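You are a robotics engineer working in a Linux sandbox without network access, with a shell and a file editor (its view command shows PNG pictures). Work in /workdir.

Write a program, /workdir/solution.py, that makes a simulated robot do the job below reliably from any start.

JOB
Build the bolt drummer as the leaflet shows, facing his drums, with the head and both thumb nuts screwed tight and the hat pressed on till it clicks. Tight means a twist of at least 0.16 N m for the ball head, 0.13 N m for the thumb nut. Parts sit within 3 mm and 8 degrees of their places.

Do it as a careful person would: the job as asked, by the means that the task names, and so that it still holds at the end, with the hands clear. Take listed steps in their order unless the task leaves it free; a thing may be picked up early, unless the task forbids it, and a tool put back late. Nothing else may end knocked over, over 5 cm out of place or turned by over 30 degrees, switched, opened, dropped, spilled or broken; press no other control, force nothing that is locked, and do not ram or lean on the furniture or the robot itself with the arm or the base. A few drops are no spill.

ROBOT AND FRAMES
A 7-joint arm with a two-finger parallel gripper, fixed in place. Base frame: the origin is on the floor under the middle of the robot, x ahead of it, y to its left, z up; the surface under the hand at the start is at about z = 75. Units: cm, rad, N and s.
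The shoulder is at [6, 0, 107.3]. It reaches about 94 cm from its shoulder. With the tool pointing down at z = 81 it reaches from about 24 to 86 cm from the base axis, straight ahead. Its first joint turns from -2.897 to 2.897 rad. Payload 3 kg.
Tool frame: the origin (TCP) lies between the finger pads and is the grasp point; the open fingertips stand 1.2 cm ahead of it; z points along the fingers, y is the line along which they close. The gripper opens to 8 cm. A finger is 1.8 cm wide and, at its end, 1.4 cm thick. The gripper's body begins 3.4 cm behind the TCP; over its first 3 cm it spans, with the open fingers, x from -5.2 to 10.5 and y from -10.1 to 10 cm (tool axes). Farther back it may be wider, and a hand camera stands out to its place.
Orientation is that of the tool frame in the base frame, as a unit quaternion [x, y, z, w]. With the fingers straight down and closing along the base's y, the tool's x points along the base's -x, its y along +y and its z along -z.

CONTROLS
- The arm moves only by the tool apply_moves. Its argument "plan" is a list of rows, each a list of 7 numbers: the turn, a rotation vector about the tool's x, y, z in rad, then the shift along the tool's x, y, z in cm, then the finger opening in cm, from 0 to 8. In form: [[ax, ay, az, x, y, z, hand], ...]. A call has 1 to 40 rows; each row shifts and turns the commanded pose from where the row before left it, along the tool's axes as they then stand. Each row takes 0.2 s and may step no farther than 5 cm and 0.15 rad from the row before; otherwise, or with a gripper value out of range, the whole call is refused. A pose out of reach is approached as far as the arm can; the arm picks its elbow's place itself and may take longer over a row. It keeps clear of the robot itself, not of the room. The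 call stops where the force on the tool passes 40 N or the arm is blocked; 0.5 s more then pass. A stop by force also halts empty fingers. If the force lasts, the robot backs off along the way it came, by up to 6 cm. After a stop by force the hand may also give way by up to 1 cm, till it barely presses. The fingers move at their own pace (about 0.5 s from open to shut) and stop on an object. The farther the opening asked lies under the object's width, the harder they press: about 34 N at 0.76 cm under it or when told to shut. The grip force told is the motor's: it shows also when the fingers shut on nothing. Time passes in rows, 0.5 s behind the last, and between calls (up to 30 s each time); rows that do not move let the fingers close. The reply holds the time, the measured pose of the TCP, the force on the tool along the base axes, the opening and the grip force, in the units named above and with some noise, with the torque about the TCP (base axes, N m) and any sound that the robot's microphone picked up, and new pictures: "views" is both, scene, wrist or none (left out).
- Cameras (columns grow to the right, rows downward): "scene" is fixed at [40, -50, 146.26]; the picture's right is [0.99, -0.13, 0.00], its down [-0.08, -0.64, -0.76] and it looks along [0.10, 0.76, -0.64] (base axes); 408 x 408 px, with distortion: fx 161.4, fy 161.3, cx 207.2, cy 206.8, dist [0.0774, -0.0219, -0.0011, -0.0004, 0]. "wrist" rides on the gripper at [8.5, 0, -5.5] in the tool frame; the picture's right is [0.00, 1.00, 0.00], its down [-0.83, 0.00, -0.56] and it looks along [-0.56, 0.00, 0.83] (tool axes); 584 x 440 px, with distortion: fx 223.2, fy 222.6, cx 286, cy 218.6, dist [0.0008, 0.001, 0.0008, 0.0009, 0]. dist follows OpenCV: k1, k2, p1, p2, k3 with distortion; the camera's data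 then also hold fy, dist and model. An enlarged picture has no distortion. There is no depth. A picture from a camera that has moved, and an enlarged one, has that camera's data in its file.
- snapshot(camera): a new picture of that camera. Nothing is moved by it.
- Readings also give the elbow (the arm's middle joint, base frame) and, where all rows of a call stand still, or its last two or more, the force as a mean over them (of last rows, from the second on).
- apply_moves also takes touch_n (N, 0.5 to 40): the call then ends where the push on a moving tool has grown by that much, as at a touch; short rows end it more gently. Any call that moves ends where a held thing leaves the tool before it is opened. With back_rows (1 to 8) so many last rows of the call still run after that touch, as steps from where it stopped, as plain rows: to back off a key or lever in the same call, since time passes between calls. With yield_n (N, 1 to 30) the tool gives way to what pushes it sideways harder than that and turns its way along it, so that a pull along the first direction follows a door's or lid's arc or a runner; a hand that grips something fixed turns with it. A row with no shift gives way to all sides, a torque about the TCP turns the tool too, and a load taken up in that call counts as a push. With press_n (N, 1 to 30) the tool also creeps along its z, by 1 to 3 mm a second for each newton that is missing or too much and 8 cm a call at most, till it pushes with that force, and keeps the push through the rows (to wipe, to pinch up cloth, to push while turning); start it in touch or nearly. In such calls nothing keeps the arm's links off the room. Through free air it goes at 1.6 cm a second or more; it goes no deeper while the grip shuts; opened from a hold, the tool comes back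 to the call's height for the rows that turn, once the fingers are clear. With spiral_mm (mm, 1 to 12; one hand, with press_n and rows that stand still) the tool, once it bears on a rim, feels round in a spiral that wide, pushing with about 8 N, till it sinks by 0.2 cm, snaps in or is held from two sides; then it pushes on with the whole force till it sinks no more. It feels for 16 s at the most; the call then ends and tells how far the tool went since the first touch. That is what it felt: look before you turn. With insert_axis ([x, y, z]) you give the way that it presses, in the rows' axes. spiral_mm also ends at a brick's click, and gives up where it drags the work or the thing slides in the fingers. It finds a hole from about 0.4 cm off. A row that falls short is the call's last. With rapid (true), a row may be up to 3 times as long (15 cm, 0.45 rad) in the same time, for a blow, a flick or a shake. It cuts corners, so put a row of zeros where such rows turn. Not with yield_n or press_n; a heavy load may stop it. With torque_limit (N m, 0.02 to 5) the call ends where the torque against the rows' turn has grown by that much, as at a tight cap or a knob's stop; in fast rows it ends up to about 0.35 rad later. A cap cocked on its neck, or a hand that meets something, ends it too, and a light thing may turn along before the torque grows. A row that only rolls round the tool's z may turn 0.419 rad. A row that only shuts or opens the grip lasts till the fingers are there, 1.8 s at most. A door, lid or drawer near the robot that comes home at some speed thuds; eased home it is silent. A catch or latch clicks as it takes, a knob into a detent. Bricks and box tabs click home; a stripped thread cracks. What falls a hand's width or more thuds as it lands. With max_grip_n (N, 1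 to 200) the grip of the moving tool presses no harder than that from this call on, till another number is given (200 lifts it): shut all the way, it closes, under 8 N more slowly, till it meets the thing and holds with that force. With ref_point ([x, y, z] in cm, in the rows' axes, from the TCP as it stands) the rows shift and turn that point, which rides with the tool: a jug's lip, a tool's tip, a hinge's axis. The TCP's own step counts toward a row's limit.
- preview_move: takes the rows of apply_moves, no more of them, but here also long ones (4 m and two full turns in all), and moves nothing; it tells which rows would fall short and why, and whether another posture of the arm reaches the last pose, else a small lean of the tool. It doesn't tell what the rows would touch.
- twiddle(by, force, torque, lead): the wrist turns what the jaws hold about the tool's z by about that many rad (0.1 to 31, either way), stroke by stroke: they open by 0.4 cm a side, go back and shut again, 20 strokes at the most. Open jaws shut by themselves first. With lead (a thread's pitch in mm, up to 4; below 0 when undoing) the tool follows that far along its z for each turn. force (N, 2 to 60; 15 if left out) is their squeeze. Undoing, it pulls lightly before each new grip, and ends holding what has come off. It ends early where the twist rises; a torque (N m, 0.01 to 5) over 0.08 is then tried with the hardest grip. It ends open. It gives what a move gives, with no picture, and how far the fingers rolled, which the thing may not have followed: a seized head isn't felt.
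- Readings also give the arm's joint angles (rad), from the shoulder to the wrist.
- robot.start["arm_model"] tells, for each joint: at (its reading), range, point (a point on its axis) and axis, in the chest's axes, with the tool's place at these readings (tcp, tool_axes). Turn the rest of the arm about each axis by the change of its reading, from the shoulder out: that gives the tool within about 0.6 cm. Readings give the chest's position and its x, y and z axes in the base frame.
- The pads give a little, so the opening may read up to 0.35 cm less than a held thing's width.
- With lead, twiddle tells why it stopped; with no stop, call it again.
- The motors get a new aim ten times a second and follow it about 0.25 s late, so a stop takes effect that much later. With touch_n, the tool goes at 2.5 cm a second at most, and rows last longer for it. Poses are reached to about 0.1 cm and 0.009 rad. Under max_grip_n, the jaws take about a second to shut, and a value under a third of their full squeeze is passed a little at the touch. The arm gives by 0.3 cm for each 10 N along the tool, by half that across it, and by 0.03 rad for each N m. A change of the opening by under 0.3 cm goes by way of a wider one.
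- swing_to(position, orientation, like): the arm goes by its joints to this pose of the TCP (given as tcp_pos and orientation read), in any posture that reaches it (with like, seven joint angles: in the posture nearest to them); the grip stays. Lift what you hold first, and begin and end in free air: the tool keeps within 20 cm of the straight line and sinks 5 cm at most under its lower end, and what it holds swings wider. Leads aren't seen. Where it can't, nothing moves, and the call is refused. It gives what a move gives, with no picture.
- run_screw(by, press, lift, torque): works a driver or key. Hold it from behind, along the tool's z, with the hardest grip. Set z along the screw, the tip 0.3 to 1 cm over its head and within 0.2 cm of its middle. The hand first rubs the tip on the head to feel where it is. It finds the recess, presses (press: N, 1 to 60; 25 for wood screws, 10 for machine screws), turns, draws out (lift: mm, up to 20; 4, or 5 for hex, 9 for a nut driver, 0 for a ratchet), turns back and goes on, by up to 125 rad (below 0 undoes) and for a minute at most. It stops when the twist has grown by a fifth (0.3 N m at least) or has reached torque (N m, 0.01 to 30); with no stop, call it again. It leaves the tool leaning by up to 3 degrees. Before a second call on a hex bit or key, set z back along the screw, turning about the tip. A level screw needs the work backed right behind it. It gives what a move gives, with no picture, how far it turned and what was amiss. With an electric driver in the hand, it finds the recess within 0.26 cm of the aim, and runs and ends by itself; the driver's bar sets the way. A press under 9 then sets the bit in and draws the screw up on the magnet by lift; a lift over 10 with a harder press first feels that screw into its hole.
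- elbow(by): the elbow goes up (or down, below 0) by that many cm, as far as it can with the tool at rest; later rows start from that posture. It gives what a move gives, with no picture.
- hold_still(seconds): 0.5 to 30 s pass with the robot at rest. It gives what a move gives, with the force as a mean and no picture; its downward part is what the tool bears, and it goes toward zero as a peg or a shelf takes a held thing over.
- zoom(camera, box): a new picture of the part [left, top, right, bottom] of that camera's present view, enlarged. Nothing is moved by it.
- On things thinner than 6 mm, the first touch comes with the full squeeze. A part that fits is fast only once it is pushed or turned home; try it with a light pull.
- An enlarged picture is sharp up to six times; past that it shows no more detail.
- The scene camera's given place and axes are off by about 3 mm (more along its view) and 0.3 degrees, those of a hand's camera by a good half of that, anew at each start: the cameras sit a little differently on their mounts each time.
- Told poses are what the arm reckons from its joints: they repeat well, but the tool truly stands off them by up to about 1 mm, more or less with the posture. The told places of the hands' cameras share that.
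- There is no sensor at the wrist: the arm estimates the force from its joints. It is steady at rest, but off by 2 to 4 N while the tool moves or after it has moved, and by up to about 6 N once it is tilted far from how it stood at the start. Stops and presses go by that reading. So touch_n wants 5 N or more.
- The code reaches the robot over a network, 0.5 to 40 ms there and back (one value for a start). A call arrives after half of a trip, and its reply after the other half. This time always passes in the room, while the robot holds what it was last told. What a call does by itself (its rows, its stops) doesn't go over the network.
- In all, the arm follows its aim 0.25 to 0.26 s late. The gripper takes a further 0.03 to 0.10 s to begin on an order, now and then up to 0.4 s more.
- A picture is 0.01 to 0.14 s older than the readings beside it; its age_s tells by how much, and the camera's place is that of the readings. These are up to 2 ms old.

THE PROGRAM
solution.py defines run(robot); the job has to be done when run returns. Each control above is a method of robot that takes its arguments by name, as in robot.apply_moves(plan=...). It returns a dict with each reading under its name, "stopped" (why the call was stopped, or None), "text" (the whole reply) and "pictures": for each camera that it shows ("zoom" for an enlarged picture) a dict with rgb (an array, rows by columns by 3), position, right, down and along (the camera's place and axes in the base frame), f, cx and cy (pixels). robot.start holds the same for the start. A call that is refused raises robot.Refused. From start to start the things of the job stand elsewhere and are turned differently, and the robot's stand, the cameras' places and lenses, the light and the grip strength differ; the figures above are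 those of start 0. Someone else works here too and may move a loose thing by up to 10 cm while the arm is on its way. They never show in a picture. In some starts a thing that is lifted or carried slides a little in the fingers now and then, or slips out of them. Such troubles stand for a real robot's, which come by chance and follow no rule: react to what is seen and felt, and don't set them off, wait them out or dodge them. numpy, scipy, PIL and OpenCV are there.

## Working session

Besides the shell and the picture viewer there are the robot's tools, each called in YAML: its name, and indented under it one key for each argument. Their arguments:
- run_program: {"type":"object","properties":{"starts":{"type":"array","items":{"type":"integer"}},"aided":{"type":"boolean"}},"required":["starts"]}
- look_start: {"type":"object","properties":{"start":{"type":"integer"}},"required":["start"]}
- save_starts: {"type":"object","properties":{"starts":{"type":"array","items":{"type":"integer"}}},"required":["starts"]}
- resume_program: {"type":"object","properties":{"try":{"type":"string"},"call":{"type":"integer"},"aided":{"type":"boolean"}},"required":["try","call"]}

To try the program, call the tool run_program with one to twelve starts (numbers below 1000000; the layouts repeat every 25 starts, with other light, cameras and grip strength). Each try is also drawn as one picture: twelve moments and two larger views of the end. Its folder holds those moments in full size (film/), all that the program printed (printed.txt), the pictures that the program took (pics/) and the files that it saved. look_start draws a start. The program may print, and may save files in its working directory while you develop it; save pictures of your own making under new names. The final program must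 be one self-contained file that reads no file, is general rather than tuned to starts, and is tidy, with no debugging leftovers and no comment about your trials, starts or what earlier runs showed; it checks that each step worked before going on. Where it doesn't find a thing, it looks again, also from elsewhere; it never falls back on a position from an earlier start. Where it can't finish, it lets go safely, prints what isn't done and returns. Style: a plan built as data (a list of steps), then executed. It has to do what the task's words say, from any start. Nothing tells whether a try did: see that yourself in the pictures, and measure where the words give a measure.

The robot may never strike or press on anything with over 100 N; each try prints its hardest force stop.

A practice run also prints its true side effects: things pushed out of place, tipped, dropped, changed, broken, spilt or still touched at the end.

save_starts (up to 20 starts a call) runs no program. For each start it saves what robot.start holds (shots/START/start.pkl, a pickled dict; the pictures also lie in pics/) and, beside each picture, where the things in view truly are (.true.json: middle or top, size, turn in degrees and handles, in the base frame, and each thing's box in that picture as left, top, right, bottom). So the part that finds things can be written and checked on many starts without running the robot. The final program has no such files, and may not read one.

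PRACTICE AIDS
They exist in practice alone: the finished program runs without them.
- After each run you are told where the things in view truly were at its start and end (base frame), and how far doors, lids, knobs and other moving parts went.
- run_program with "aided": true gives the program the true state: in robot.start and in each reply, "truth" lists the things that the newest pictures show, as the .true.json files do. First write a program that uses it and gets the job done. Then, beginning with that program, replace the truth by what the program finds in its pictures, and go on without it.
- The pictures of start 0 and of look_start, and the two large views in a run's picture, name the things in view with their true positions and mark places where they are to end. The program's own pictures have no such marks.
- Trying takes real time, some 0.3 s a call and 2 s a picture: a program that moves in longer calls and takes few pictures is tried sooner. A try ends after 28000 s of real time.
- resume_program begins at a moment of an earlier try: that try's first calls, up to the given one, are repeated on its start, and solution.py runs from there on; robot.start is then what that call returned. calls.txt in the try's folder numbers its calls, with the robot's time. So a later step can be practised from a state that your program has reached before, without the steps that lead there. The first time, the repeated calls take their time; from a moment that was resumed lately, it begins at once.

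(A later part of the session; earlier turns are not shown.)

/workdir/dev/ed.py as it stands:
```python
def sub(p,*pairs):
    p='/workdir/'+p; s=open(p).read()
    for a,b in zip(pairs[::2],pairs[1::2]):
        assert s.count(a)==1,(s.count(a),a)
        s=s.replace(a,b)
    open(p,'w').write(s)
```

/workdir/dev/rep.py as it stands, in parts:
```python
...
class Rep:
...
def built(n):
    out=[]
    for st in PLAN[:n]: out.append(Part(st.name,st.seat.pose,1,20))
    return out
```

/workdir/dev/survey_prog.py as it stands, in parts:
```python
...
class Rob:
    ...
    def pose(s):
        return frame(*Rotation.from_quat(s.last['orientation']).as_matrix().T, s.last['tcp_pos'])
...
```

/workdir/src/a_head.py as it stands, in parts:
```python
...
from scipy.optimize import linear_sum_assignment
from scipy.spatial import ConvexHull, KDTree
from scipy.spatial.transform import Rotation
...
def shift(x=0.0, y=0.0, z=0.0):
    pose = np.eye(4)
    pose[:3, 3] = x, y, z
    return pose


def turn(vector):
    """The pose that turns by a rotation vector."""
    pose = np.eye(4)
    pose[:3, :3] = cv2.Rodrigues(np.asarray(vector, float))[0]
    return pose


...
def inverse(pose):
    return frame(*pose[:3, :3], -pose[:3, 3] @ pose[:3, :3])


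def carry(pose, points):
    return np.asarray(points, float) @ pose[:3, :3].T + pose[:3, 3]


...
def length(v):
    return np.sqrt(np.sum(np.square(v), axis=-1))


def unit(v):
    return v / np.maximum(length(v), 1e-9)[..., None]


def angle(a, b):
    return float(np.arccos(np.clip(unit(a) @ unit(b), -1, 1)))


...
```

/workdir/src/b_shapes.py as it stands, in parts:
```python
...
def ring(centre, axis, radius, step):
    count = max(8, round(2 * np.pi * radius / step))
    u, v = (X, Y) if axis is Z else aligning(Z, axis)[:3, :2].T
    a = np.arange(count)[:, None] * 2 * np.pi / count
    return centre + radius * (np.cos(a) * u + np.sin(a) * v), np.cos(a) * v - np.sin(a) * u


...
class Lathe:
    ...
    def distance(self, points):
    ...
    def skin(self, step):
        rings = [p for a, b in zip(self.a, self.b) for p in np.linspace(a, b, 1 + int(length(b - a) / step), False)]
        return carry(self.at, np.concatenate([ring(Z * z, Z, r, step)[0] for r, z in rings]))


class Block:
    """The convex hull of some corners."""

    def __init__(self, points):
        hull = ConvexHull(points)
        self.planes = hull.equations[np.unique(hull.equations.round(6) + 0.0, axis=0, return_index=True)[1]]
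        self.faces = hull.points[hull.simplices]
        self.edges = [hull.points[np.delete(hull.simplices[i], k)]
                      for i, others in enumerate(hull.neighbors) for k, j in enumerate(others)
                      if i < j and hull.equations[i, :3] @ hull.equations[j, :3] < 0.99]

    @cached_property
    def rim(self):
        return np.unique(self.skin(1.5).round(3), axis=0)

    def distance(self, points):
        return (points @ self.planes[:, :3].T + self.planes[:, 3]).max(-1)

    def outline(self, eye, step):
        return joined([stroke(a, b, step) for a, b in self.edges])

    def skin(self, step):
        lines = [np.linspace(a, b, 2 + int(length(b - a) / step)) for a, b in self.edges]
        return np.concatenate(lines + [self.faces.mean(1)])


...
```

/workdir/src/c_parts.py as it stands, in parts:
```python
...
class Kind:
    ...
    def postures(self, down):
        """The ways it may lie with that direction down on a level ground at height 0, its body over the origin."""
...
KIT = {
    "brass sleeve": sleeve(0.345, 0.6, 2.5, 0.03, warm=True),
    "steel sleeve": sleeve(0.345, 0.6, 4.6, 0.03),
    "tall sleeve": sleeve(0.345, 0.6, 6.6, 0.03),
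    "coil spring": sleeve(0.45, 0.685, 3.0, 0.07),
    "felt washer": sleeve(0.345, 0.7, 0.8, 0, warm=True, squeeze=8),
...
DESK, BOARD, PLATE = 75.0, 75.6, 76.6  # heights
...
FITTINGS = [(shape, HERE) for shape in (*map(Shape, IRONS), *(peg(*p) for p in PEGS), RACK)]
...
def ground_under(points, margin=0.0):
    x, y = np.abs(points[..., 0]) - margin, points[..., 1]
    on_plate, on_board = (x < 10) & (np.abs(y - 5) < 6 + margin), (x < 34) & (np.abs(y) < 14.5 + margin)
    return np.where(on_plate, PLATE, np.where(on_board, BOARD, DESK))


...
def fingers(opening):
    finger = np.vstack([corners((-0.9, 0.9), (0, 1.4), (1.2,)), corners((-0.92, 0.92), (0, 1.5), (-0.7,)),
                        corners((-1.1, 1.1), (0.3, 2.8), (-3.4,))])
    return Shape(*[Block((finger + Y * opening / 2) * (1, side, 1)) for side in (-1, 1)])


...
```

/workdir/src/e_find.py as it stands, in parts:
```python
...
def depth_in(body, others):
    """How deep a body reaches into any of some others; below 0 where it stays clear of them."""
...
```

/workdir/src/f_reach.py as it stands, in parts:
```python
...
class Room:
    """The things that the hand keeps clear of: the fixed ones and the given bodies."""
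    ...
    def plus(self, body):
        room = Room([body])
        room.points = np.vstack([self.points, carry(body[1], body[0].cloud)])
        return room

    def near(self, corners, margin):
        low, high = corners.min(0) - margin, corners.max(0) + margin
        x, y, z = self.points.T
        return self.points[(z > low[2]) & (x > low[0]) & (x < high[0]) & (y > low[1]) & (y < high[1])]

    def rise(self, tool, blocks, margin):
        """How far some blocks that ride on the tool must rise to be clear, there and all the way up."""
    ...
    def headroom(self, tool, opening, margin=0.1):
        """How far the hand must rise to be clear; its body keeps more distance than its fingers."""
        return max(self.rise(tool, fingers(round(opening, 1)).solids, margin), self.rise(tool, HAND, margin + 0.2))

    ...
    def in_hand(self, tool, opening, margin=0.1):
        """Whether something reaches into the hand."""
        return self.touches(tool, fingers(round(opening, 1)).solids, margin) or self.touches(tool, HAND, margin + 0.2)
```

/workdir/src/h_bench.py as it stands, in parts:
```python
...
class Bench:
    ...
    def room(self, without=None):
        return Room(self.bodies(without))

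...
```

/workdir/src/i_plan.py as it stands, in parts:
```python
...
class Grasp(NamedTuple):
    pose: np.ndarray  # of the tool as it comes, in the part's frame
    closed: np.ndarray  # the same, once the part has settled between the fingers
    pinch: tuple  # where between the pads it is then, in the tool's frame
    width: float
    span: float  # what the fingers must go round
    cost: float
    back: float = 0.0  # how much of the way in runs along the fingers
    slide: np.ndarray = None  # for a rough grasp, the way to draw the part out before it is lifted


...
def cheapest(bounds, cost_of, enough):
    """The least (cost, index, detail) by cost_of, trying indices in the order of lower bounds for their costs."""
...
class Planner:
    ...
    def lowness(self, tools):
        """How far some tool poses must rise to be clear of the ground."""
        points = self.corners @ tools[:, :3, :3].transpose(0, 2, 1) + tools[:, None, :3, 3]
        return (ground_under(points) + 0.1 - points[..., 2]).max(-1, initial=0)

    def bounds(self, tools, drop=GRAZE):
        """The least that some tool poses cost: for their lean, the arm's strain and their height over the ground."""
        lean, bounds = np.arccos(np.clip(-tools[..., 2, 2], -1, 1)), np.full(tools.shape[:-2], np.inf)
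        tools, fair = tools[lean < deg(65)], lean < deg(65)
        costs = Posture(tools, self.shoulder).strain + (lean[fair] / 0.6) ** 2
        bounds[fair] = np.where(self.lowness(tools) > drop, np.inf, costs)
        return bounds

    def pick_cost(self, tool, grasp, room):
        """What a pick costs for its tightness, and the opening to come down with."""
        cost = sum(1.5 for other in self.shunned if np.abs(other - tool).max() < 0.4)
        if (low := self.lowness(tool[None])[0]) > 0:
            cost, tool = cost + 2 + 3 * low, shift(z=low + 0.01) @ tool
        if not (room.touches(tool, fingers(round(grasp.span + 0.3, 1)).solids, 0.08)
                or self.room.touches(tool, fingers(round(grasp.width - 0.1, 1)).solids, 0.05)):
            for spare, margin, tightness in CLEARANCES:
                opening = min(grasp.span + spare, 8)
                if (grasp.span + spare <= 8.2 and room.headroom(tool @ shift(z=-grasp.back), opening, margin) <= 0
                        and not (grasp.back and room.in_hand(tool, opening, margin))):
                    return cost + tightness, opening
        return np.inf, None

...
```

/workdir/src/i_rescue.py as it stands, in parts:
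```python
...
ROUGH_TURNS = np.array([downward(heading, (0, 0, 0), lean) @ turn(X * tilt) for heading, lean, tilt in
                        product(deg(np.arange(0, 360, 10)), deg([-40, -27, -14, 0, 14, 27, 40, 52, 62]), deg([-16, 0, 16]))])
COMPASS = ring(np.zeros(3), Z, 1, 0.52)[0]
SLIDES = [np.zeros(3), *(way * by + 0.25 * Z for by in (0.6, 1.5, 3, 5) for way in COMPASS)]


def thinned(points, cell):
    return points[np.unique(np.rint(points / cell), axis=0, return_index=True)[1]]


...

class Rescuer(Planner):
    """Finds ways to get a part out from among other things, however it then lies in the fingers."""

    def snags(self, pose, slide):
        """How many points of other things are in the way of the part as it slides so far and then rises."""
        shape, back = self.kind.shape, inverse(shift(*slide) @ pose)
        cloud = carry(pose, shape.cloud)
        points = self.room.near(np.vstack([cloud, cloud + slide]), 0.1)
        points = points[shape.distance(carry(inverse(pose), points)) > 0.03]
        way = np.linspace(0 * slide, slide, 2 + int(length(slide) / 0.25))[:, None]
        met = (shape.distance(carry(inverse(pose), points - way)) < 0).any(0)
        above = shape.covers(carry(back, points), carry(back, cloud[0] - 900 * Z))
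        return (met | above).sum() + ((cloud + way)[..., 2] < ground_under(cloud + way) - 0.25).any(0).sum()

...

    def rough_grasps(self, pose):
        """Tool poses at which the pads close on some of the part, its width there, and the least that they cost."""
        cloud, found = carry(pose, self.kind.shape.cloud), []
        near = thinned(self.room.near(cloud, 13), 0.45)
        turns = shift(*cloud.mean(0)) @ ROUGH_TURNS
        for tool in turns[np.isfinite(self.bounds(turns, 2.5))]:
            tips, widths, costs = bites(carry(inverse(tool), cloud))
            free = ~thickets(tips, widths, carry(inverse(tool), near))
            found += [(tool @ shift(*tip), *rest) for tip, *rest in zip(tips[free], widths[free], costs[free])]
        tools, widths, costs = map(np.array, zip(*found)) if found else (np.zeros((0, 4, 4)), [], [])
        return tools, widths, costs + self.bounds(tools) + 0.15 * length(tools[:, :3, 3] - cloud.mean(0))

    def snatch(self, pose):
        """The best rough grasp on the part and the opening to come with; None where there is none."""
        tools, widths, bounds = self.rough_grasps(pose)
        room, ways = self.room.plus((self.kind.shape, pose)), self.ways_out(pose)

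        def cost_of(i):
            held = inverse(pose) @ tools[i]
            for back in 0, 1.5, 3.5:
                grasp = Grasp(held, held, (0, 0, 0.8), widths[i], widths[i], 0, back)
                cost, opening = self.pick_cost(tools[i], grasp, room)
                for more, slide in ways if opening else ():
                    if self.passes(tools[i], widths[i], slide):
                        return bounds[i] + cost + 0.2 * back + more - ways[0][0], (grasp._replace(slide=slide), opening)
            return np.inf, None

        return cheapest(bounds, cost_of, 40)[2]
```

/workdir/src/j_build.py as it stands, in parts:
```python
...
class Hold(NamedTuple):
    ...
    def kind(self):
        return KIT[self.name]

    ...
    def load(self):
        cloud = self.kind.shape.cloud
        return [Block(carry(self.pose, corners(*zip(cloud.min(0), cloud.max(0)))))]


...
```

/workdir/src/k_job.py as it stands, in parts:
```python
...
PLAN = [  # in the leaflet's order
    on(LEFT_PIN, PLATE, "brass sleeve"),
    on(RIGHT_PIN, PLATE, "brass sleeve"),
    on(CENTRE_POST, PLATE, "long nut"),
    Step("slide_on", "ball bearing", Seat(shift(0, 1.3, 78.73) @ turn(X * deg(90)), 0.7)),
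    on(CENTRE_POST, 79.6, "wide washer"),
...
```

View /workdir/dev/v.png

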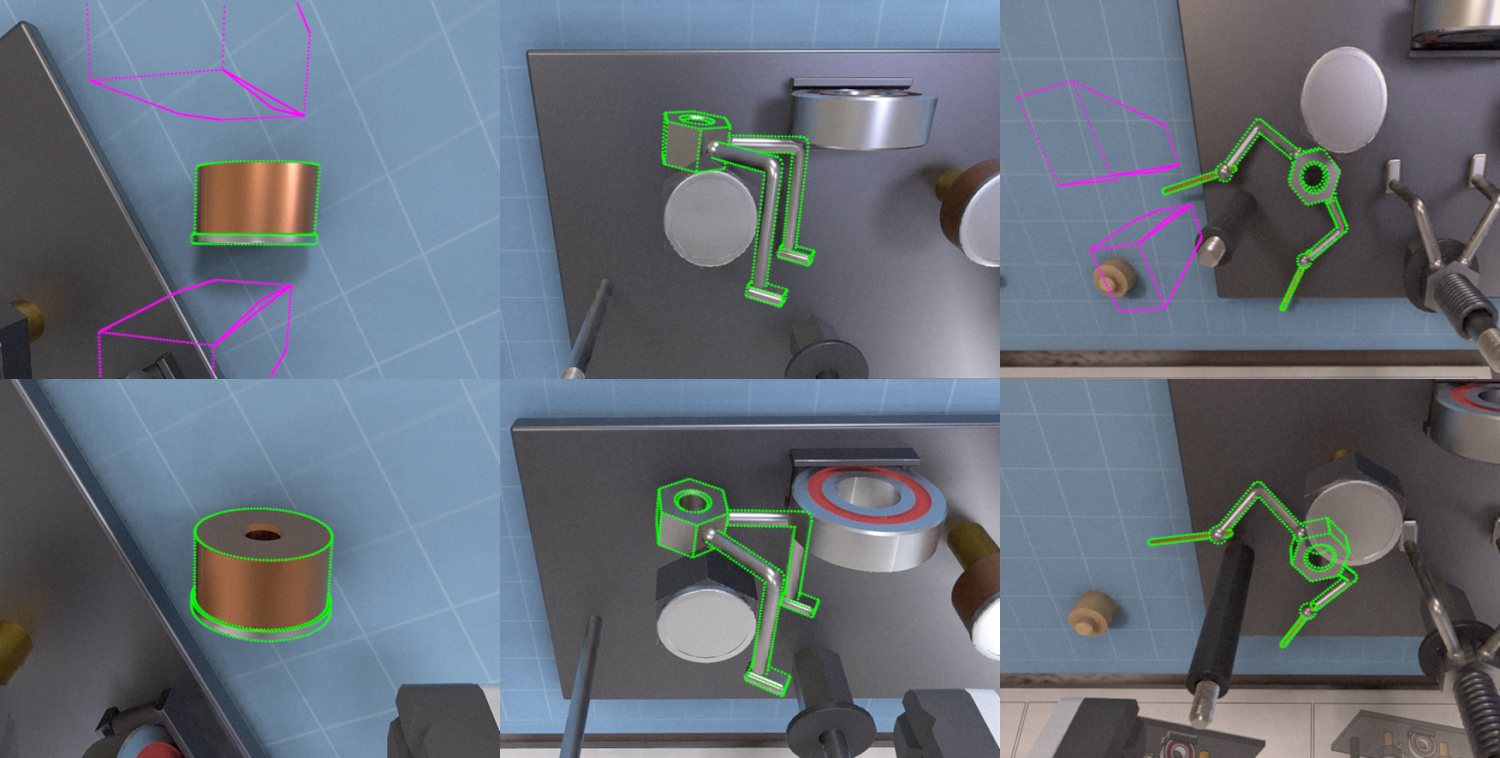

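```bash
cd /workdir/dev && export OMP_NUM_THREADS=1 OPENBLAS_NUM_THREADS=1 && python3 - <<'E'
import re
from ed import sub
s=open('/workdir/src/i_rescue.py').read()
a=s.index('    def snags('); b=s.index('    def rough_grasps(')
s=s[:a]+'''    def snags(self, pose):
        """On a grid of shifts of the part (up, x, y), about how much of it reaches into other things."""
        cloud, core = carry(pose, self.kind.shape.cloud), carry(pose, self.kind.shape.core)
        reach = CELL * (SIDEWAYS + 0.5)
        shifts = np.float32(self.room.near(cloud, reach + 0.1))[:, None] - np.float32(core)
        cells = np.rint(shifts[..., [2, 0, 1]] / CELL).astype(int) + (0, SIDEWAYS, SIDEWAYS)
        size = UPWARD, 2 * SIDEWAYS + 1, 2 * SIDEWAYS + 1
        cells = cells[((cells >= 0) & (cells < size)).all(-1)]
        count = np.bincount(np.ravel_multi_index(cells.T, size), minlength=np.prod(size)).reshape(size)
        across = CELL * (np.moveaxis(np.indices((*size[1:], 1)), 0, -1) - (SIDEWAYS, SIDEWAYS, 0))
        sunk = (ground_under(thinned(cloud, 0.4) + across) - thinned(cloud, 0.4)[:, 2]).max(-1)
        return count + 50 * (CELL * np.arange(UPWARD)[:, None, None] < sunk - max(sunk[SIDEWAYS, SIDEWAYS], 0) - 0.1)

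    def ways_out(self, pose):
        """Some paths of shifts after which the part can be lifted straight up, with their costs, the best first."""
        snags = np.pad(0.05 * self.snags(pose), ((0, 0), (1, 1), (1, 1)), constant_values=1e6)
        cells = np.arange(snags.size).reshape(snags.shape)
        steps = [step for step in product((0, 1), (-1, 0, 1), (-1, 0, 1)) if any(step)]
        starts = np.tile(cells[:-1, 1:-1, 1:-1].ravel(), len(steps))
        ends = starts + np.repeat(np.array(steps) @ cells.strides // cells.itemsize, len(starts) // len(steps))
        tolls = np.repeat([0.05 * length(np.array(step[1:])) + 0.001 for step in steps], len(starts) // len(steps))
        graph = csr_matrix((snags.ravel()[ends] + tolls, (starts, ends)), (snags.size,) * 2)
        costs, befores = dijkstra(graph, indices=cells[0, SIDEWAYS + 1, SIDEWAYS + 1], return_predecessors=True)
        costs, ways = costs.reshape(snags.shape)[-1] - 0.001 * UPWARD, []
        while len(ways) < 4 and costs.min() < (ways[0][0] + 2 if ways else np.inf):
            last, chain = np.unravel_index(costs.argmin(), costs.shape), []
            cell = cells[-1][last]
            while cell >= 0:
                chain, cell = [cell, *chain], befores[cell]
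            path = CELL * (np.column_stack(np.unravel_index(chain, snags.shape))[:, [1, 2, 0]] - (SIDEWAYS + 1, SIDEWAYS + 1, 0))
            turning = np.flatnonzero(length(np.diff(path[:, :2], axis=0)) > 0)
            ways.append((costs.min(), path[turning.max(initial=-1) + 1::-2][::-1]))
            costs[length(np.moveaxis(np.indices(costs.shape), 0, -1) - last) < 1.0 / CELL] = np.inf
        return ways

    def passes(self, tool, opening, path):
        """Whether the hand can follow a path of shifts and then rise."""
        tool = shift(z=self.lowness(tool[None])[0] + 0.02) @ tool
        return (self.room.headroom(shift(*path[-1]) @ tool, opening, 0.05) <= 0
                and not any(self.room.in_hand(shift(*step) @ tool, opening, 0.03) for step in path[:-1]))

'''+s[b:]
s=s.replace('''COMPASS = ring(np.zeros(3), Z, 1, 0.52)[0]
SLIDES = [np.zeros(3), *(way * by + 0.25 * Z for by in (0.6, 1.5, 3, 5) for way in COMPASS)]
''','''CELL, SIDEWAYS, UPWARD = 0.2, 22, 60  # the grid on which a way out is sought: its pitch, and its reach in cells
''').replace('for more, slide in ways','for more, path in ways').replace('widths[i], slide)','widths[i], path)').replace('_replace(slide=slide)','_replace(path=path)')
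open('/workdir/src/i_rescue.py','w').write(s)
sub('src/i_plan.py','''    slide: np.ndarray = None  # for a rough grasp, the way to draw the part out before it is lifted
''','''    path: tuple = ()  # for a rough grasp, the shifts that draw the part out before it is lifted
''')
sub('src/a_head.py','from scipy.spatial import Conv','from scipy.sparse import csr_matrix\nfrom scipy.sparse.csgraph import dijkstra\nfrom scipy.spatial import Conv')
sub('src/b_shapes.py','''    @cached_property
    def centre(self):''','''    @cached_property
    def core(self):
        """Points just under its skin."""
        slopes = np.stack([self.distance(self.cloud + 0.05 * way) - self.distance(self.cloud - 0.05 * way) for way in (X, Y, Z)])
        return self.cloud - 0.08 * unit(slopes.T)

    @cached_property
    def centre(self):''')
E
cat > tres2.py <<'E'
from rep import *
import time
F=pickle.load(open('fallen.pkl','rb'))
for s,n,name in ((50,6,'copper drum'),(59,7,'leg nut'),(60,12,'arm nut')):
    R=Rep('035',s); B=[p.body for p in built(n)]; pose=F[s]
    t=time.time(); r=Rescuer(KIT[name],Room(B),R.shoulder); w=r.ways_out(pose); t1=time.time()-t
    for c,p in w: print('  ',round(c,2),p.round(1).tolist())
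    g=r.snatch(pose); print(s,name,round(t1,1),round(time.time()-t-t1,1))
    if g: T=pose@g[0].pose; print('   tool',T[:3,3],'z',T[:3,2],'y',T[:3,1],'w',g[0].width,'open',g[1],'back',g[0].back,g[0].path[-1])
E
python3 tres2.py
```

```text
   -0.0 [[0.0, 0.0, 0.0]]
   0.25 [[0.0, 0.0, 0.2], [0.0, 0.0, 0.6], [0.0, 0.0, 1.0], [0.0, 0.0, 1.4], [0.0, 0.0, 1.8], [0.0, 0.0, 2.2], [0.0, 0.0, 2.6], [0.0, 0.0, 3.0], [0.0, 0.0, 3.4], [0.0, 0.0, 3.8], [0.0, 0.0, 4.2], [0.0, 0.0, 4.6], [0.0, 0.0, 5.0], [0.0, 0.0, 5.4], [0.0, 0.0, 5.8], [0.0, 0.0, 6.2], [0.0, 0.0, 6.6], [0.0, 0.0, 7.0], [0.0, 0.0, 7.4], [0.0, 0.0, 7.8], [0.0, 0.0, 8.2], [0.0, 0.0, 8.6], [0.0, 0.0, 9.0], [0.0, 0.0, 9.4], [0.0, 0.0, 9.8], [0.0, 0.0, 10.2], [0.0, 0.0, 10.6], [-0.2, 0.0, 11.0], [-0.6, 0.0, 11.4], [-1.0, 0.0, 11.8]]
   0.25 [[0.0, 0.0, 0.2], [0.0, 0.0, 0.6], [0.0, 0.0, 1.0], [0.0, 0.0, 1.4], [0.0, 0.0, 1.8], [0.0, 0.0, 2.2], [0.0, 0.0, 2.6], [0.0, 0.0, 3.0], [0.0, 0.0, 3.4], [0.0, 0.0, 3.8], [0.0, 0.0, 4.2], [0.0, 0.0, 4.6], [0.0, 0.0, 5.0], [0.0, 0.0, 5.4], [0.0, 0.0, 5.8], [0.0, 0.0, 6.2], [0.0, 0.0, 6.6], [0.0, 0.0, 7.0], [0.0, 0.0, 7.4], [0.0, 0.0, 7.8], [0.0, 0.0, 8.2], [0.0, 0.0, 8.6], [0.0, 0.0, 9.0], [0.0, 0.0, 9.4], [0.0, 0.0, 9.8], [0.0, 0.0, 10.2], [0.0, 0.0, 10.6], [0.0, -0.2, 11.0], [0.0, -0.6, 11.4], [0.0, -1.0, 11.8]]
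   0.25 [[0.0, 0.0, 0.2], [0.0, 0.0, 0.6], [0.0, 0.0, 1.0], [0.0, 0.0, 1.4], [0.0, 0.0, 1.8], [0.0, 0.0, 2.2], [0.0, 0.0, 2.6], [0.0, 0.0, 3.0], [0.0, 0.0, 3.4], [0.0, 0.0, 3.8], [0.0, 0.0, 4.2], [0.0, 0.0, 4.6], [0.0, 0.0, 5.0], [0.0, 0.0, 5.4], [0.0, 0.0, 5.8], [0.0, 0.0, 6.2], [0.0, 0.0, 6.6], [0.0, 0.0, 7.0], [0.0, 0.0, 7.4], [0.0, 0.0, 7.8], [0.0, 0.0, 8.2], [0.0, 0.0, 8.6], [0.0, 0.0, 9.0], [0.0, 0.0, 9.4], [0.0, 0.0, 9.8], [0.0, 0.0, 10.2], [0.0, 0.0, 10.6], [0.0, 0.2, 11.0], [0.0, 0.6, 11.4], [0.0, 1.0, 11.8]]
50 copper drum 0.2 3.1
   tool [ 3.928 -3.568 78.796] z [-0.121 -0.21  -0.97 ] y [-0.866  0.5   -0.   ] w 1.664515 open 3.264515 back 0 [0. 0. 0.]
   1.16 [[-0.2, 0.2, 0.0], [-0.6, 0.2, 0.0], [-1.0, 0.2, 0.0], [-1.4, 0.2, 0.0], [-1.8, 0.4, 0.0], [-2.2, 0.8, 0.4], [-2.6, 1.0, 0.4], [-3.0, 1.0, 0.8]]
   1.33 [[0.0, 0.0, 0.0], [-0.4, 0.2, 0.0], [-0.8, 0.2, 0.0], [-1.2, 0.2, 0.0], [-1.6, 0.2, 0.0], [-2.0, 0.6, 0.2], [-2.4, 1.0, 0.4], [-2.8, 1.4, 0.6], [-3.0, 1.6, 1.0], [-3.0, 1.6, 1.4], [-3.0, 1.6, 1.8], [-3.0, 1.6, 2.2], [-3.0, 1.6, 2.6], [-3.0, 1.6, 3.0], [-3.0, 1.6, 3.4], [-3.0, 1.6, 3.8], [-3.0, 1.6, 4.2], [-3.0, 1.6, 4.6], [-3.0, 1.6, 5.0], [-3.0, 1.6, 5.4], [-3.0, 1.6, 5.8], [-3.0, 1.6, 6.2], [-3.0, 1.6, 6.6], [-3.0, 1.6, 7.0], [-3.0, 1.6, 7.4], [-3.0, 1.6, 7.8], [-3.0, 1.6, 8.2], [-3.0, 1.6, 8.6], [-3.0, 1.6, 9.0], [-3.0, 1.6, 9.4], [-3.0, 1.6, 9.8], [-3.0, 1.6, 10.2], [-3.0, 1.6, 10.6], [-3.0, 1.6, 11.0], [-3.0, 1.6, 11.4], [-3.0, 2.0, 11.8]]
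   1.38 [[0.0, 0.0, 0.0], [-0.4, 0.2, 0.0], [-0.8, 0.2, 0.0], [-1.2, 0.2, 0.0], [-1.6, 0.2, 0.0], [-2.0, 0.6, 0.2], [-2.4, 1.0, 0.4], [-2.8, 1.0, 0.6], [-3.0, 0.8, 1.0], [-3.0, 0.8, 1.4], [-3.0, 0.8, 1.8], [-3.0, 0.8, 2.2], [-3.0, 0.8, 2.6], [-3.0, 0.8, 3.0], [-3.0, 0.8, 3.4], [-3.0, 0.8, 3.8], [-3.0, 0.8, 4.2], [-3.0, 0.8, 4.6], [-3.0, 0.8, 5.0], [-3.0, 0.8, 5.4], [-3.0, 0.8, 5.8], [-3.0, 0.8, 6.2], [-3.0, 0.8, 6.6], [-3.0, 0.8, 7.0], [-3.0, 0.8, 7.4], [-3.0, 0.8, 7.8], [-3.0, 0.8, 8.2], [-3.0, 0.8, 8.6], [-3.0, 0.8, 9.0], [-3.0, 0.8, 9.4], [-3.0, 0.8, 9.8], [-3.0, 0.8, 10.2], [-3.0, 0.8, 10.6], [-3.0, 0.8, 11.0], [-3.0, 0.4, 11.4], [-3.0, 0.0, 11.8]]
   1.41 [[0.0, 0.0, 0.0], [-0.4, 0.2, 0.0], [-0.8, 0.2, 0.0], [-1.2, 0.2, 0.0], [-1.6, 0.2, 0.0], [-2.0, 0.6, 0.2], [-2.4, 1.0, 0.4], [-2.8, 1.0, 0.6], [-3.0, 1.0, 1.0], [-3.0, 1.0, 1.4], [-3.0, 1.0, 1.8], [-3.0, 1.0, 2.2], [-3.0, 1.0, 2.6], [-3.0, 1.0, 3.0], [-3.0, 1.0, 3.4], [-3.0, 1.0, 3.8], [-3.0, 1.0, 4.2], [-3.0, 1.0, 4.6], [-3.0, 1.0, 5.0], [-3.0, 1.0, 5.4], [-3.0, 1.0, 5.8], [-3.0, 1.0, 6.2], [-3.0, 1.0, 6.6], [-3.0, 1.0, 7.0], [-3.0, 1.0, 7.4], [-3.0, 1.0, 7.8], [-3.0, 1.0, 8.2], [-3.0, 1.0, 8.6], [-3.0, 1.0, 9.0], [-3.0, 1.0, 9.4], [-3.0, 1.0, 9.8], [-3.0, 1.0, 10.2], [-3.0, 1.0, 10.6], [-3.2, 1.0, 11.0], [-3.6, 1.0, 11.4], [-4.0, 1.0, 11.8]]
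59 leg nut 0.2 10.0
   tool [ 2.292  5.324 81.016] z [ 0.179  0.313 -0.933] y [0.926 0.266 0.267] w 1.2548058 open 2.854806 back 0 [-3.   1.   0.8]
   -0.0 [[0.0, 0.0, 0.0]]
   0.25 [[0.0, 0.0, 0.2], [0.0, 0.0, 0.6], [0.0, 0.0, 1.0], [0.0, 0.0, 1.4], [0.0, 0.0, 1.8], [0.0, 0.0, 2.2], [0.0, 0.0, 2.6], [0.0, 0.0, 3.0], [0.0, 0.0, 3.4], [0.0, 0.0, 3.8], [0.0, 0.0, 4.2], [0.0, 0.0, 4.6], [0.0, 0.0, 5.0], [0.0, 0.0, 5.4], [0.0, 0.0, 5.8], [0.0, 0.0, 6.2], [0.0, 0.0, 6.6], [0.0, 0.0, 7.0], [0.0, 0.0, 7.4], [0.0, 0.0, 7.8], [0.0, 0.0, 8.2], [0.0, 0.0, 8.6], [0.0, 0.0, 9.0], [0.0, 0.0, 9.4], [0.0, 0.0, 9.8], [0.0, 0.0, 10.2], [0.0, 0.0, 10.6], [-0.2, 0.0, 11.0], [-0.6, 0.0, 11.4], [-1.0, 0.0, 11.8]]
   0.25 [[0.0, 0.0, 0.2], [0.0, 0.0, 0.6], [0.0, 0.0, 1.0], [0.0, 0.0, 1.4], [0.0, 0.0, 1.8], [0.0, 0.0, 2.2], [0.0, 0.0, 2.6], [0.0, 0.0, 3.0], [0.0, 0.0, 3.4], [0.0, 0.0, 3.8], [0.0, 0.0, 4.2], [0.0, 0.0, 4.6], [0.0, 0.0, 5.0], [0.0, 0.0, 5.4], [0.0, 0.0, 5.8], [0.0, 0.0, 6.2], [0.0, 0.0, 6.6], [0.0, 0.0, 7.0], [0.0, 0.0, 7.4], [0.0, 0.0, 7.8], [0.0, 0.0, 8.2], [0.0, 0.0, 8.6], [0.0, 0.0, 9.0], [0.0, 0.0, 9.4], [0.0, 0.0, 9.8], [0.0, 0.0, 10.2], [0.0, 0.0, 10.6], [0.0, -0.2, 11.0], [0.0, -0.6, 11.4], [0.0, -1.0, 11.8]]
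   0.25 [[0.0, 0.0, 0.2], [0.0, 0.0, 0.6], [0.0, 0.0, 1.0], [0.0, 0.0, 1.4], [0.0, 0.0, 1.8], [0.0, 0.0, 2.2], [0.0, 0.0, 2.6], [0.0, 0.0, 3.0], [0.0, 0.0, 3.4], [0.0, 0.0, 3.8], [0.0, 0.0, 4.2], [0.0, 0.0, 4.6], [0.0, 0.0, 5.0], [0.0, 0.0, 5.4], [0.0, 0.0, 5.8], [0.0, 0.0, 6.2], [0.0, 0.0, 6.6], [0.0, 0.0, 7.0], [0.0, 0.0, 7.4], [0.0, 0.0, 7.8], [0.0, 0.0, 8.2], [0.0, 0.0, 8.6], [0.0, 0.0, 9.0], [0.0, 0.0, 9.4], [0.0, 0.0, 9.8], [0.0, 0.0, 10.2], [0.0, 0.0, 10.6], [0.0, 0.2, 11.0], [0.0, 0.6, 11.4], [0.0, 1.0, 11.8]]
60 arm nut 0.3 2.8
   tool [11.781  6.06  77.511] z [-0.238 -0.042 -0.97 ] y [-0.174  0.985 -0.   ] w 0.23567571 open 1.6356757 back 0 [0. 0. 0.]
```

```bash
cd /workdir/dev && export OMP_NUM_THREADS=1 OPENBLAS_NUM_THREADS=1 && python3 - <<'E'
s=open('/workdir/src/i_rescue.py').read()
a=s.index('class Rescuer('); b=s.index('    def passes(')
s=s[:a]+'''class Maze:
    """The ways to draw a part out from among other things, on a grid of shifts (x, y, up)."""
    CELL, SIZE, START = 0.2, (47, 47, 60), np.array([23, 23, 0])

    def __init__(self, shape, pose, room):
        cloud = carry(pose, shape.cloud)
        meetings = self.cells(room.near(cloud, 4.8)[:, None] - carry(pose, shape.core)).reshape(-1, 3)
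        meetings = np.ravel_multi_index(meetings[((meetings >= 0) & (meetings < self.SIZE)).all(1)].T, self.SIZE)
        cells = np.arange(np.prod(self.SIZE)).reshape(self.SIZE)
        shifts, cloud = self.shifts(cells), thinned(cloud, 0.4)
        sunk = (ground_under(cloud + shifts[:, :, :1]) - cloud[:, 2]).max(-1, keepdims=True)
        grounded = shifts[..., 2] < sunk - max(sunk[tuple(self.START)], 0) - 0.1
        self.snags = 0.05 * np.bincount(meetings, minlength=cells.size) + 3 * grounded.ravel()
        steps = np.array([step for step in product((-1, 0, 1), (-1, 0, 1), (0, 1)) if any(step)])
        starts = np.tile(cells[1:-1, 1:-1, :-1].reshape(-1, 1), len(steps))
        ends = starts + steps @ cells.strides // cells.itemsize
        tolls = self.snags[ends] + 0.25 * self.CELL * length(steps[:, :2]) + 1e-4
        graph = csr_matrix((tolls.ravel(), (ends.ravel(), starts.ravel())), (cells.size, cells.size))
        self.costs, self.onward, _ = dijkstra(graph, indices=cells[..., -1].ravel(), return_predecessors=True, min_only=True)

    def cells(self, shifts):
        return np.rint(shifts / self.CELL).astype(int) + self.START

    def shifts(self, cells):
        return self.CELL * (np.stack(np.unravel_index(cells, self.SIZE), -1) - self.START)

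    def way(self, first):
        """The cost of the best way out that begins with that shift, and its shifts till it goes straight up."""
        line = np.linspace(0 * first, first, 1 + int(length(first) / self.CELL))
        chain = list(np.ravel_multi_index(self.cells(line).T, self.SIZE))
        cost = self.snags[chain[1:]].sum() + 0.25 * length(first[:2]) + self.costs[chain[-1]]
        while self.onward[chain[-1]] >= 0:
            chain.append(self.onward[chain[-1]])
        path = self.shifts(chain)
        last = np.flatnonzero(length(np.diff(path[:, :2], axis=0))).max(initial=-1) + 1
        return cost, tuple(path[last::-2][::-1])


class Rescuer(Planner):
    """Finds ways to get a part out from among other things, however it then lies in the fingers."""

'''+s[b:]
s=s.replace('''CELL, SIDEWAYS, UPWARD = 0.2, 22, 60  # the grid on which a way out is sought: its pitch, and its reach in cells
''','''COMPASS = ring(np.zeros(3), Z, 1, 0.78)[0]
''')
a=s.index('        room, ways = self.room.plus')
s=s[:a]+'''        room, maze = self.room.plus((self.kind.shape, pose)), Maze(self.kind.shape, pose, self.room)
        ways = sorted(map(maze.way, [0 * Z, *(3 * COMPASS + 0.2 * Z)]), key=lambda way: way[0])

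        def cost_of(i):
            tool, width, held = tools[i], widths[i], inverse(pose) @ tools[i]
            for back in 0, 2, 4:
                grasp = Grasp(held, held, (0, 0, 0.8), width, width, 0, back)
                cost, opening = self.pick_cost(tool, grasp, room)
                for toll, path in [ways[0], maze.way(-max(back, 2) * tool[:3, 2]), *ways[1:]] if opening else ():
                    if toll < ways[0][0] + 2 and self.passes(tool, width, path):
                        return bounds[i] + cost + 0.2 * back + toll - ways[0][0], (grasp._replace(path=path), opening)
            return np.inf, None

        return cheapest(bounds, cost_of, 40)[2]
'''
open('/workdir/src/i_rescue.py','w').write(s)
E
cat > tres2.py <<'E'
from rep import *
import time
F=pickle.load(open('fallen.pkl','rb'))
for s,n,name in ((50,6,'copper drum'),(59,7,'leg nut'),(60,12,'arm nut')):
    R=Rep('035',s); B=[p.body for p in built(n)]; pose=F[s]
    t=time.time(); r=Rescuer(KIT[name],Room(B),R.shoulder)
    g=r.snatch(pose); print(s,name,round(time.time()-t,1))
    if g: T=pose@g[0].pose; print('   tool',T[:3,3],'z',T[:3,2],'y',T[:3,1],'w',g[0].width,'open',g[1],'back',g[0].back,g[0].path[-1])
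E
python3 tres2.py
cat > tcov.py <<'E'
from rep import *
import time
rng=np.random.default_rng(int(sys.argv[1])); SH=[pickle.load(open(f'sh{i}.pkl','rb')) for i in range(25)]
res=[]
for k in map(int,sys.argv[3:]):
    name=PLAN[k].name; kind=KIT[name]; B=[p.body for p in built(k)]; line=[]
    for _ in range(int(sys.argv[2])):
        while True:
            rests=[*kind.rests,*kind.falls]; P=kind.postures(rests[rng.integers(len(rests))])
            pose=shift(rng.uniform(-9,9),rng.uniform(0,10),PLATE)@turn(Z*rng.uniform(0,6.28))@P[0]
            if depth_in((kind.shape,pose),FITTINGS+B)<0.0: break
        sh=SH[rng.integers(25)]; t=time.time(); g=Rescuer(kind,Room(B),sh).snatch(pose)
        line.append(f"{pose[0,3]:.0f},{pose[1,3]:.0f}:{'ok' if g else 'NO'}({time.time()-t:.0f})"); res.append((k,pose,sh,bool(g)))
    print(k,name,*line,flush=True)
pickle.dump(res,open(f'cov{sys.argv[1]}.pkl','wb'))
E
timeout 500 python3 tcov.py 1 5 2 4 6 7 10 12 13 14 15 17 19
```

```text
50 copper drum 3.0
   tool [ 3.928 -3.568 78.796] z [-0.121 -0.21  -0.97 ] y [-0.866  0.5   -0.   ] w 1.664515 open 3.264515 back 0 [0. 0. 0.]
59 leg nut 7.2
   tool [ 2.292  5.324 81.016] z [ 0.179  0.313 -0.933] y [0.926 0.266 0.267] w 1.2548058 open 2.854806 back 0 [-3.   1.   0.8]
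60 arm nut 2.7
   tool [11.781  6.06  77.511] z [-0.238 -0.042 -0.97 ] y [-0.174  0.985 -0.   ] w 0.23567571 open 1.6356757 back 0 [0. 0. 0.]
2 long nut 8,1:ok(1) -1,8:ok(2) -3,6:ok(11) -7,4:ok(1) -7,6:ok(2)
4 wide washer 1,5:NO(1) 6,6:NO(1) 6,5:ok(1) -6,8:NO(1) -6,1:ok(1)
6 copper drum 7,5:ok(5) 3,7:ok(11) -5,6:ok(8) -6,5:ok(3) 6,10:ok(2)
7 leg nut -8,8:ok(2) -9,3:ok(3) -5,9:ok(3) -8,3:ok(3) -6,4:ok(3)
10 coil spring -7,1:ok(2) -3,6:ok(2) 6,8:ok(3) -5,9:ok(2) 6,3:ok(2)
12 arm nut -2,10:ok(3) 1,3:ok(2) -6,10:ok(2) 7,1:ok(2) -4,8:ok(7)
13 large cymbal 4,6:NO(2) -8,2:ok(4) -6,10:ok(3) -7,0:ok(5) 8,0:ok(3)
14 felt washer -4,1:ok(1) 4,1:NO(1) -8,2:ok(1) 7,3:ok(1) -8,1:ok(1)
15 ball head 6,4:NO(3) -9,1:ok(5) 8,5:ok(4) 8,5:ok(6) -7,2:ok(3)
17 hat -8,1:ok(2) 6,7:NO(2) 6,2:ok(3) -4,9:ok(4) -6,5:NO(2)
19 thumb nut 5,8:ok(2) -6,4:NO(1) -2,7:NO(1) 7,8:ok(1) -0,4:NO(1)
```

```bash
cd /workdir/dev && export OMP_NUM_THREADS=1 OPENBLAS_NUM_THREADS=1 && python3 - <<'E'
from ed import sub
sub('src/i_rescue.py',
'''    def way(self, first):
        """The cost of the best way out that begins with that shift, and its shifts till it goes straight up."""
        line = np.linspace(0 * first, first, 1 + int(length(first) / self.CELL))
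        chain = list(np.ravel_multi_index(self.cells(line).T, self.SIZE))
''','''    def line(self, end):
        return list(np.ravel_multi_index(self.cells(np.linspace(0 * end, end, 1 + int(length(end) / self.CELL))).T, self.SIZE))

    def way(self, first):
        """The cost of the best way out that begins with that shift, and its shifts till it goes straight up."""
        chain = self.line(first)
''',
'''        return cheapest(bounds, cost_of, 40)[2]
''','''        return cheapest(bounds, cost_of, 40)[2]

    def behind(self, cloud, tool, way):
        """The tool moved so that its shut fingers stand just behind some points, to push them that way."""
        low, high = cloud[:, 2].min(), cloud[:, 2].max()
        tips = carry(tool, fingers(0.0).cloud)
        rise = Z * (low + min(0.35 * (high - low), 0.5) - tips[:, 2].min())
        tips = (tips + rise)[(tips + rise)[:, 2] < high + 0.2]
        aside = (cloud.mean(0) - tips.mean(0)) * (1, 1, 0)
        aside -= way * (aside @ way)
        return shift(*rise + aside + way * ((cloud @ way).min() - (tips @ way).max() - 0.25)) @ tool

    def shove(self, pose):
        """The best push of the part toward the open: the tool's poses on its way there, and the shift; or None."""
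        cloud, maze = carry(pose, self.kind.shape.cloud), Maze(self.kind.shape, pose, self.room)
        room, tall = self.room.plus((self.kind.shape, pose)), KDTree(self.room.points[self.room.points[:, 2] > PLATE + 2.5, :2])
        turns, pushes = shift(*cloud.mean(0)) @ ROUGH_TURNS[1::3], []
        for tool in turns[np.isfinite(self.bounds(turns, 2.5))]:
            for way in tool[:3, 1], -tool[:3, 1], np.cross(tool[:3, 1], Z), np.cross(Z, tool[:3, 1]):
                start = self.behind(cloud, tool, way)
                for by in 1.5, 3, 4.4:
                    gain = np.diff(np.minimum(tall.query(cloud.mean(0)[:2] + [[0], [by]] * way[:2])[0], 6))[0]
                    if (worth := gain + 0.3 * by - maze.snags[maze.line(by * way)[1:]].sum()) > 0:
                        pushes.append((start, (by + 0.25) * way, worth))
        if not pushes:
            return None
        starts, ways, worths = map(np.array, zip(*pushes))
        bounds = 0.3 * self.bounds(starts) - worths + [2 * self.repeats(start) for start in starts]

        def cost_of(i):
            start = shift(z=self.lowness(starts[i:i + 1])[0] + 0.02) @ starts[i]
            for back in (0, 2, 4) if not room.in_hand(start, 0, 0.08) else ():
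                if room.headroom(start @ shift(z=-back), 0, 0.08) <= 0:
                    way = np.linspace(ways[i], 0 * Z, 6, False)
                    if not any(self.room.in_hand(shift(*step) @ start, 0, 0.08) for step in way):
                        return bounds[i] + 0.1 * back, (starts[i] @ shift(z=-back), starts[i], ways[i])
                    break
            return np.inf, None

        return cheapest(bounds, cost_of, 10)[2]
''')
sub('src/i_plan.py','''        cost = sum(1.5 for other in self.shunned if np.abs(other - tool).max() < 0.4)
''','''        cost = 1.5 * self.repeats(tool)
''','''    def pick_cost(self''','''    def repeats(self, tool):
        """How often about this pose has been tried in vain."""
        return sum(np.abs(other - tool).max() < 0.4 for other in self.shunned)

    def pick_cost(self''')
E
cat > tcov2.py <<'E'
from rep import *
import time
for k,pose,sh,ok in pickle.load(open(sys.argv[1],'rb')):
    if ok: continue
    kind=KIT[PLAN[k].name]; r=Rescuer(kind,Room([p.body for p in built(k)]),sh); line=[]; t=time.time()
    for _ in range(3):
        s=r.shove(pose); line.append(f'{pose[0,3]:.1f},{pose[1,3]:.1f}')
        if not s: line.append('STUCK'); break
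        line.append(f'push {s[2][:2].round(1)} lean {np.degrees(angle(s[1][:3,2],-Z)):.0f}'); pose=shift(*s[2])@pose
        if r.snatch(pose): line.append('ok'); break
    print(PLAN[k].name,*line,round(time.time()-t),flush=True)
E
timeout 400 python3 tcov2.py cov1.pkl
```

```text
wide washer 0.5,4.6 STUCK 1
wide washer 6.3,5.9 push [-0.8  4.6] lean 14 ok 2
wide washer -6.3,8.2 push [ 2.1 -2.5] lean 14 -4.2,5.7 push [1.6 0.6] lean 27 -2.6,6.3 STUCK 3
large cymbal 4.2,6.0 STUCK 1
felt washer 3.6,1.3 STUCK 1
ball head 5.6,3.5 push [-1.3  1.1] lean 40 4.2,4.7 STUCK 5
hat 5.5,7.1 STUCK 1
hat -5.9,4.9 STUCK 1
thumb nut -6.1,4.4 STUCK 1
thumb nut -2.1,6.8 STUCK 1
thumb nut -0.4,3.9 STUCK 0
```

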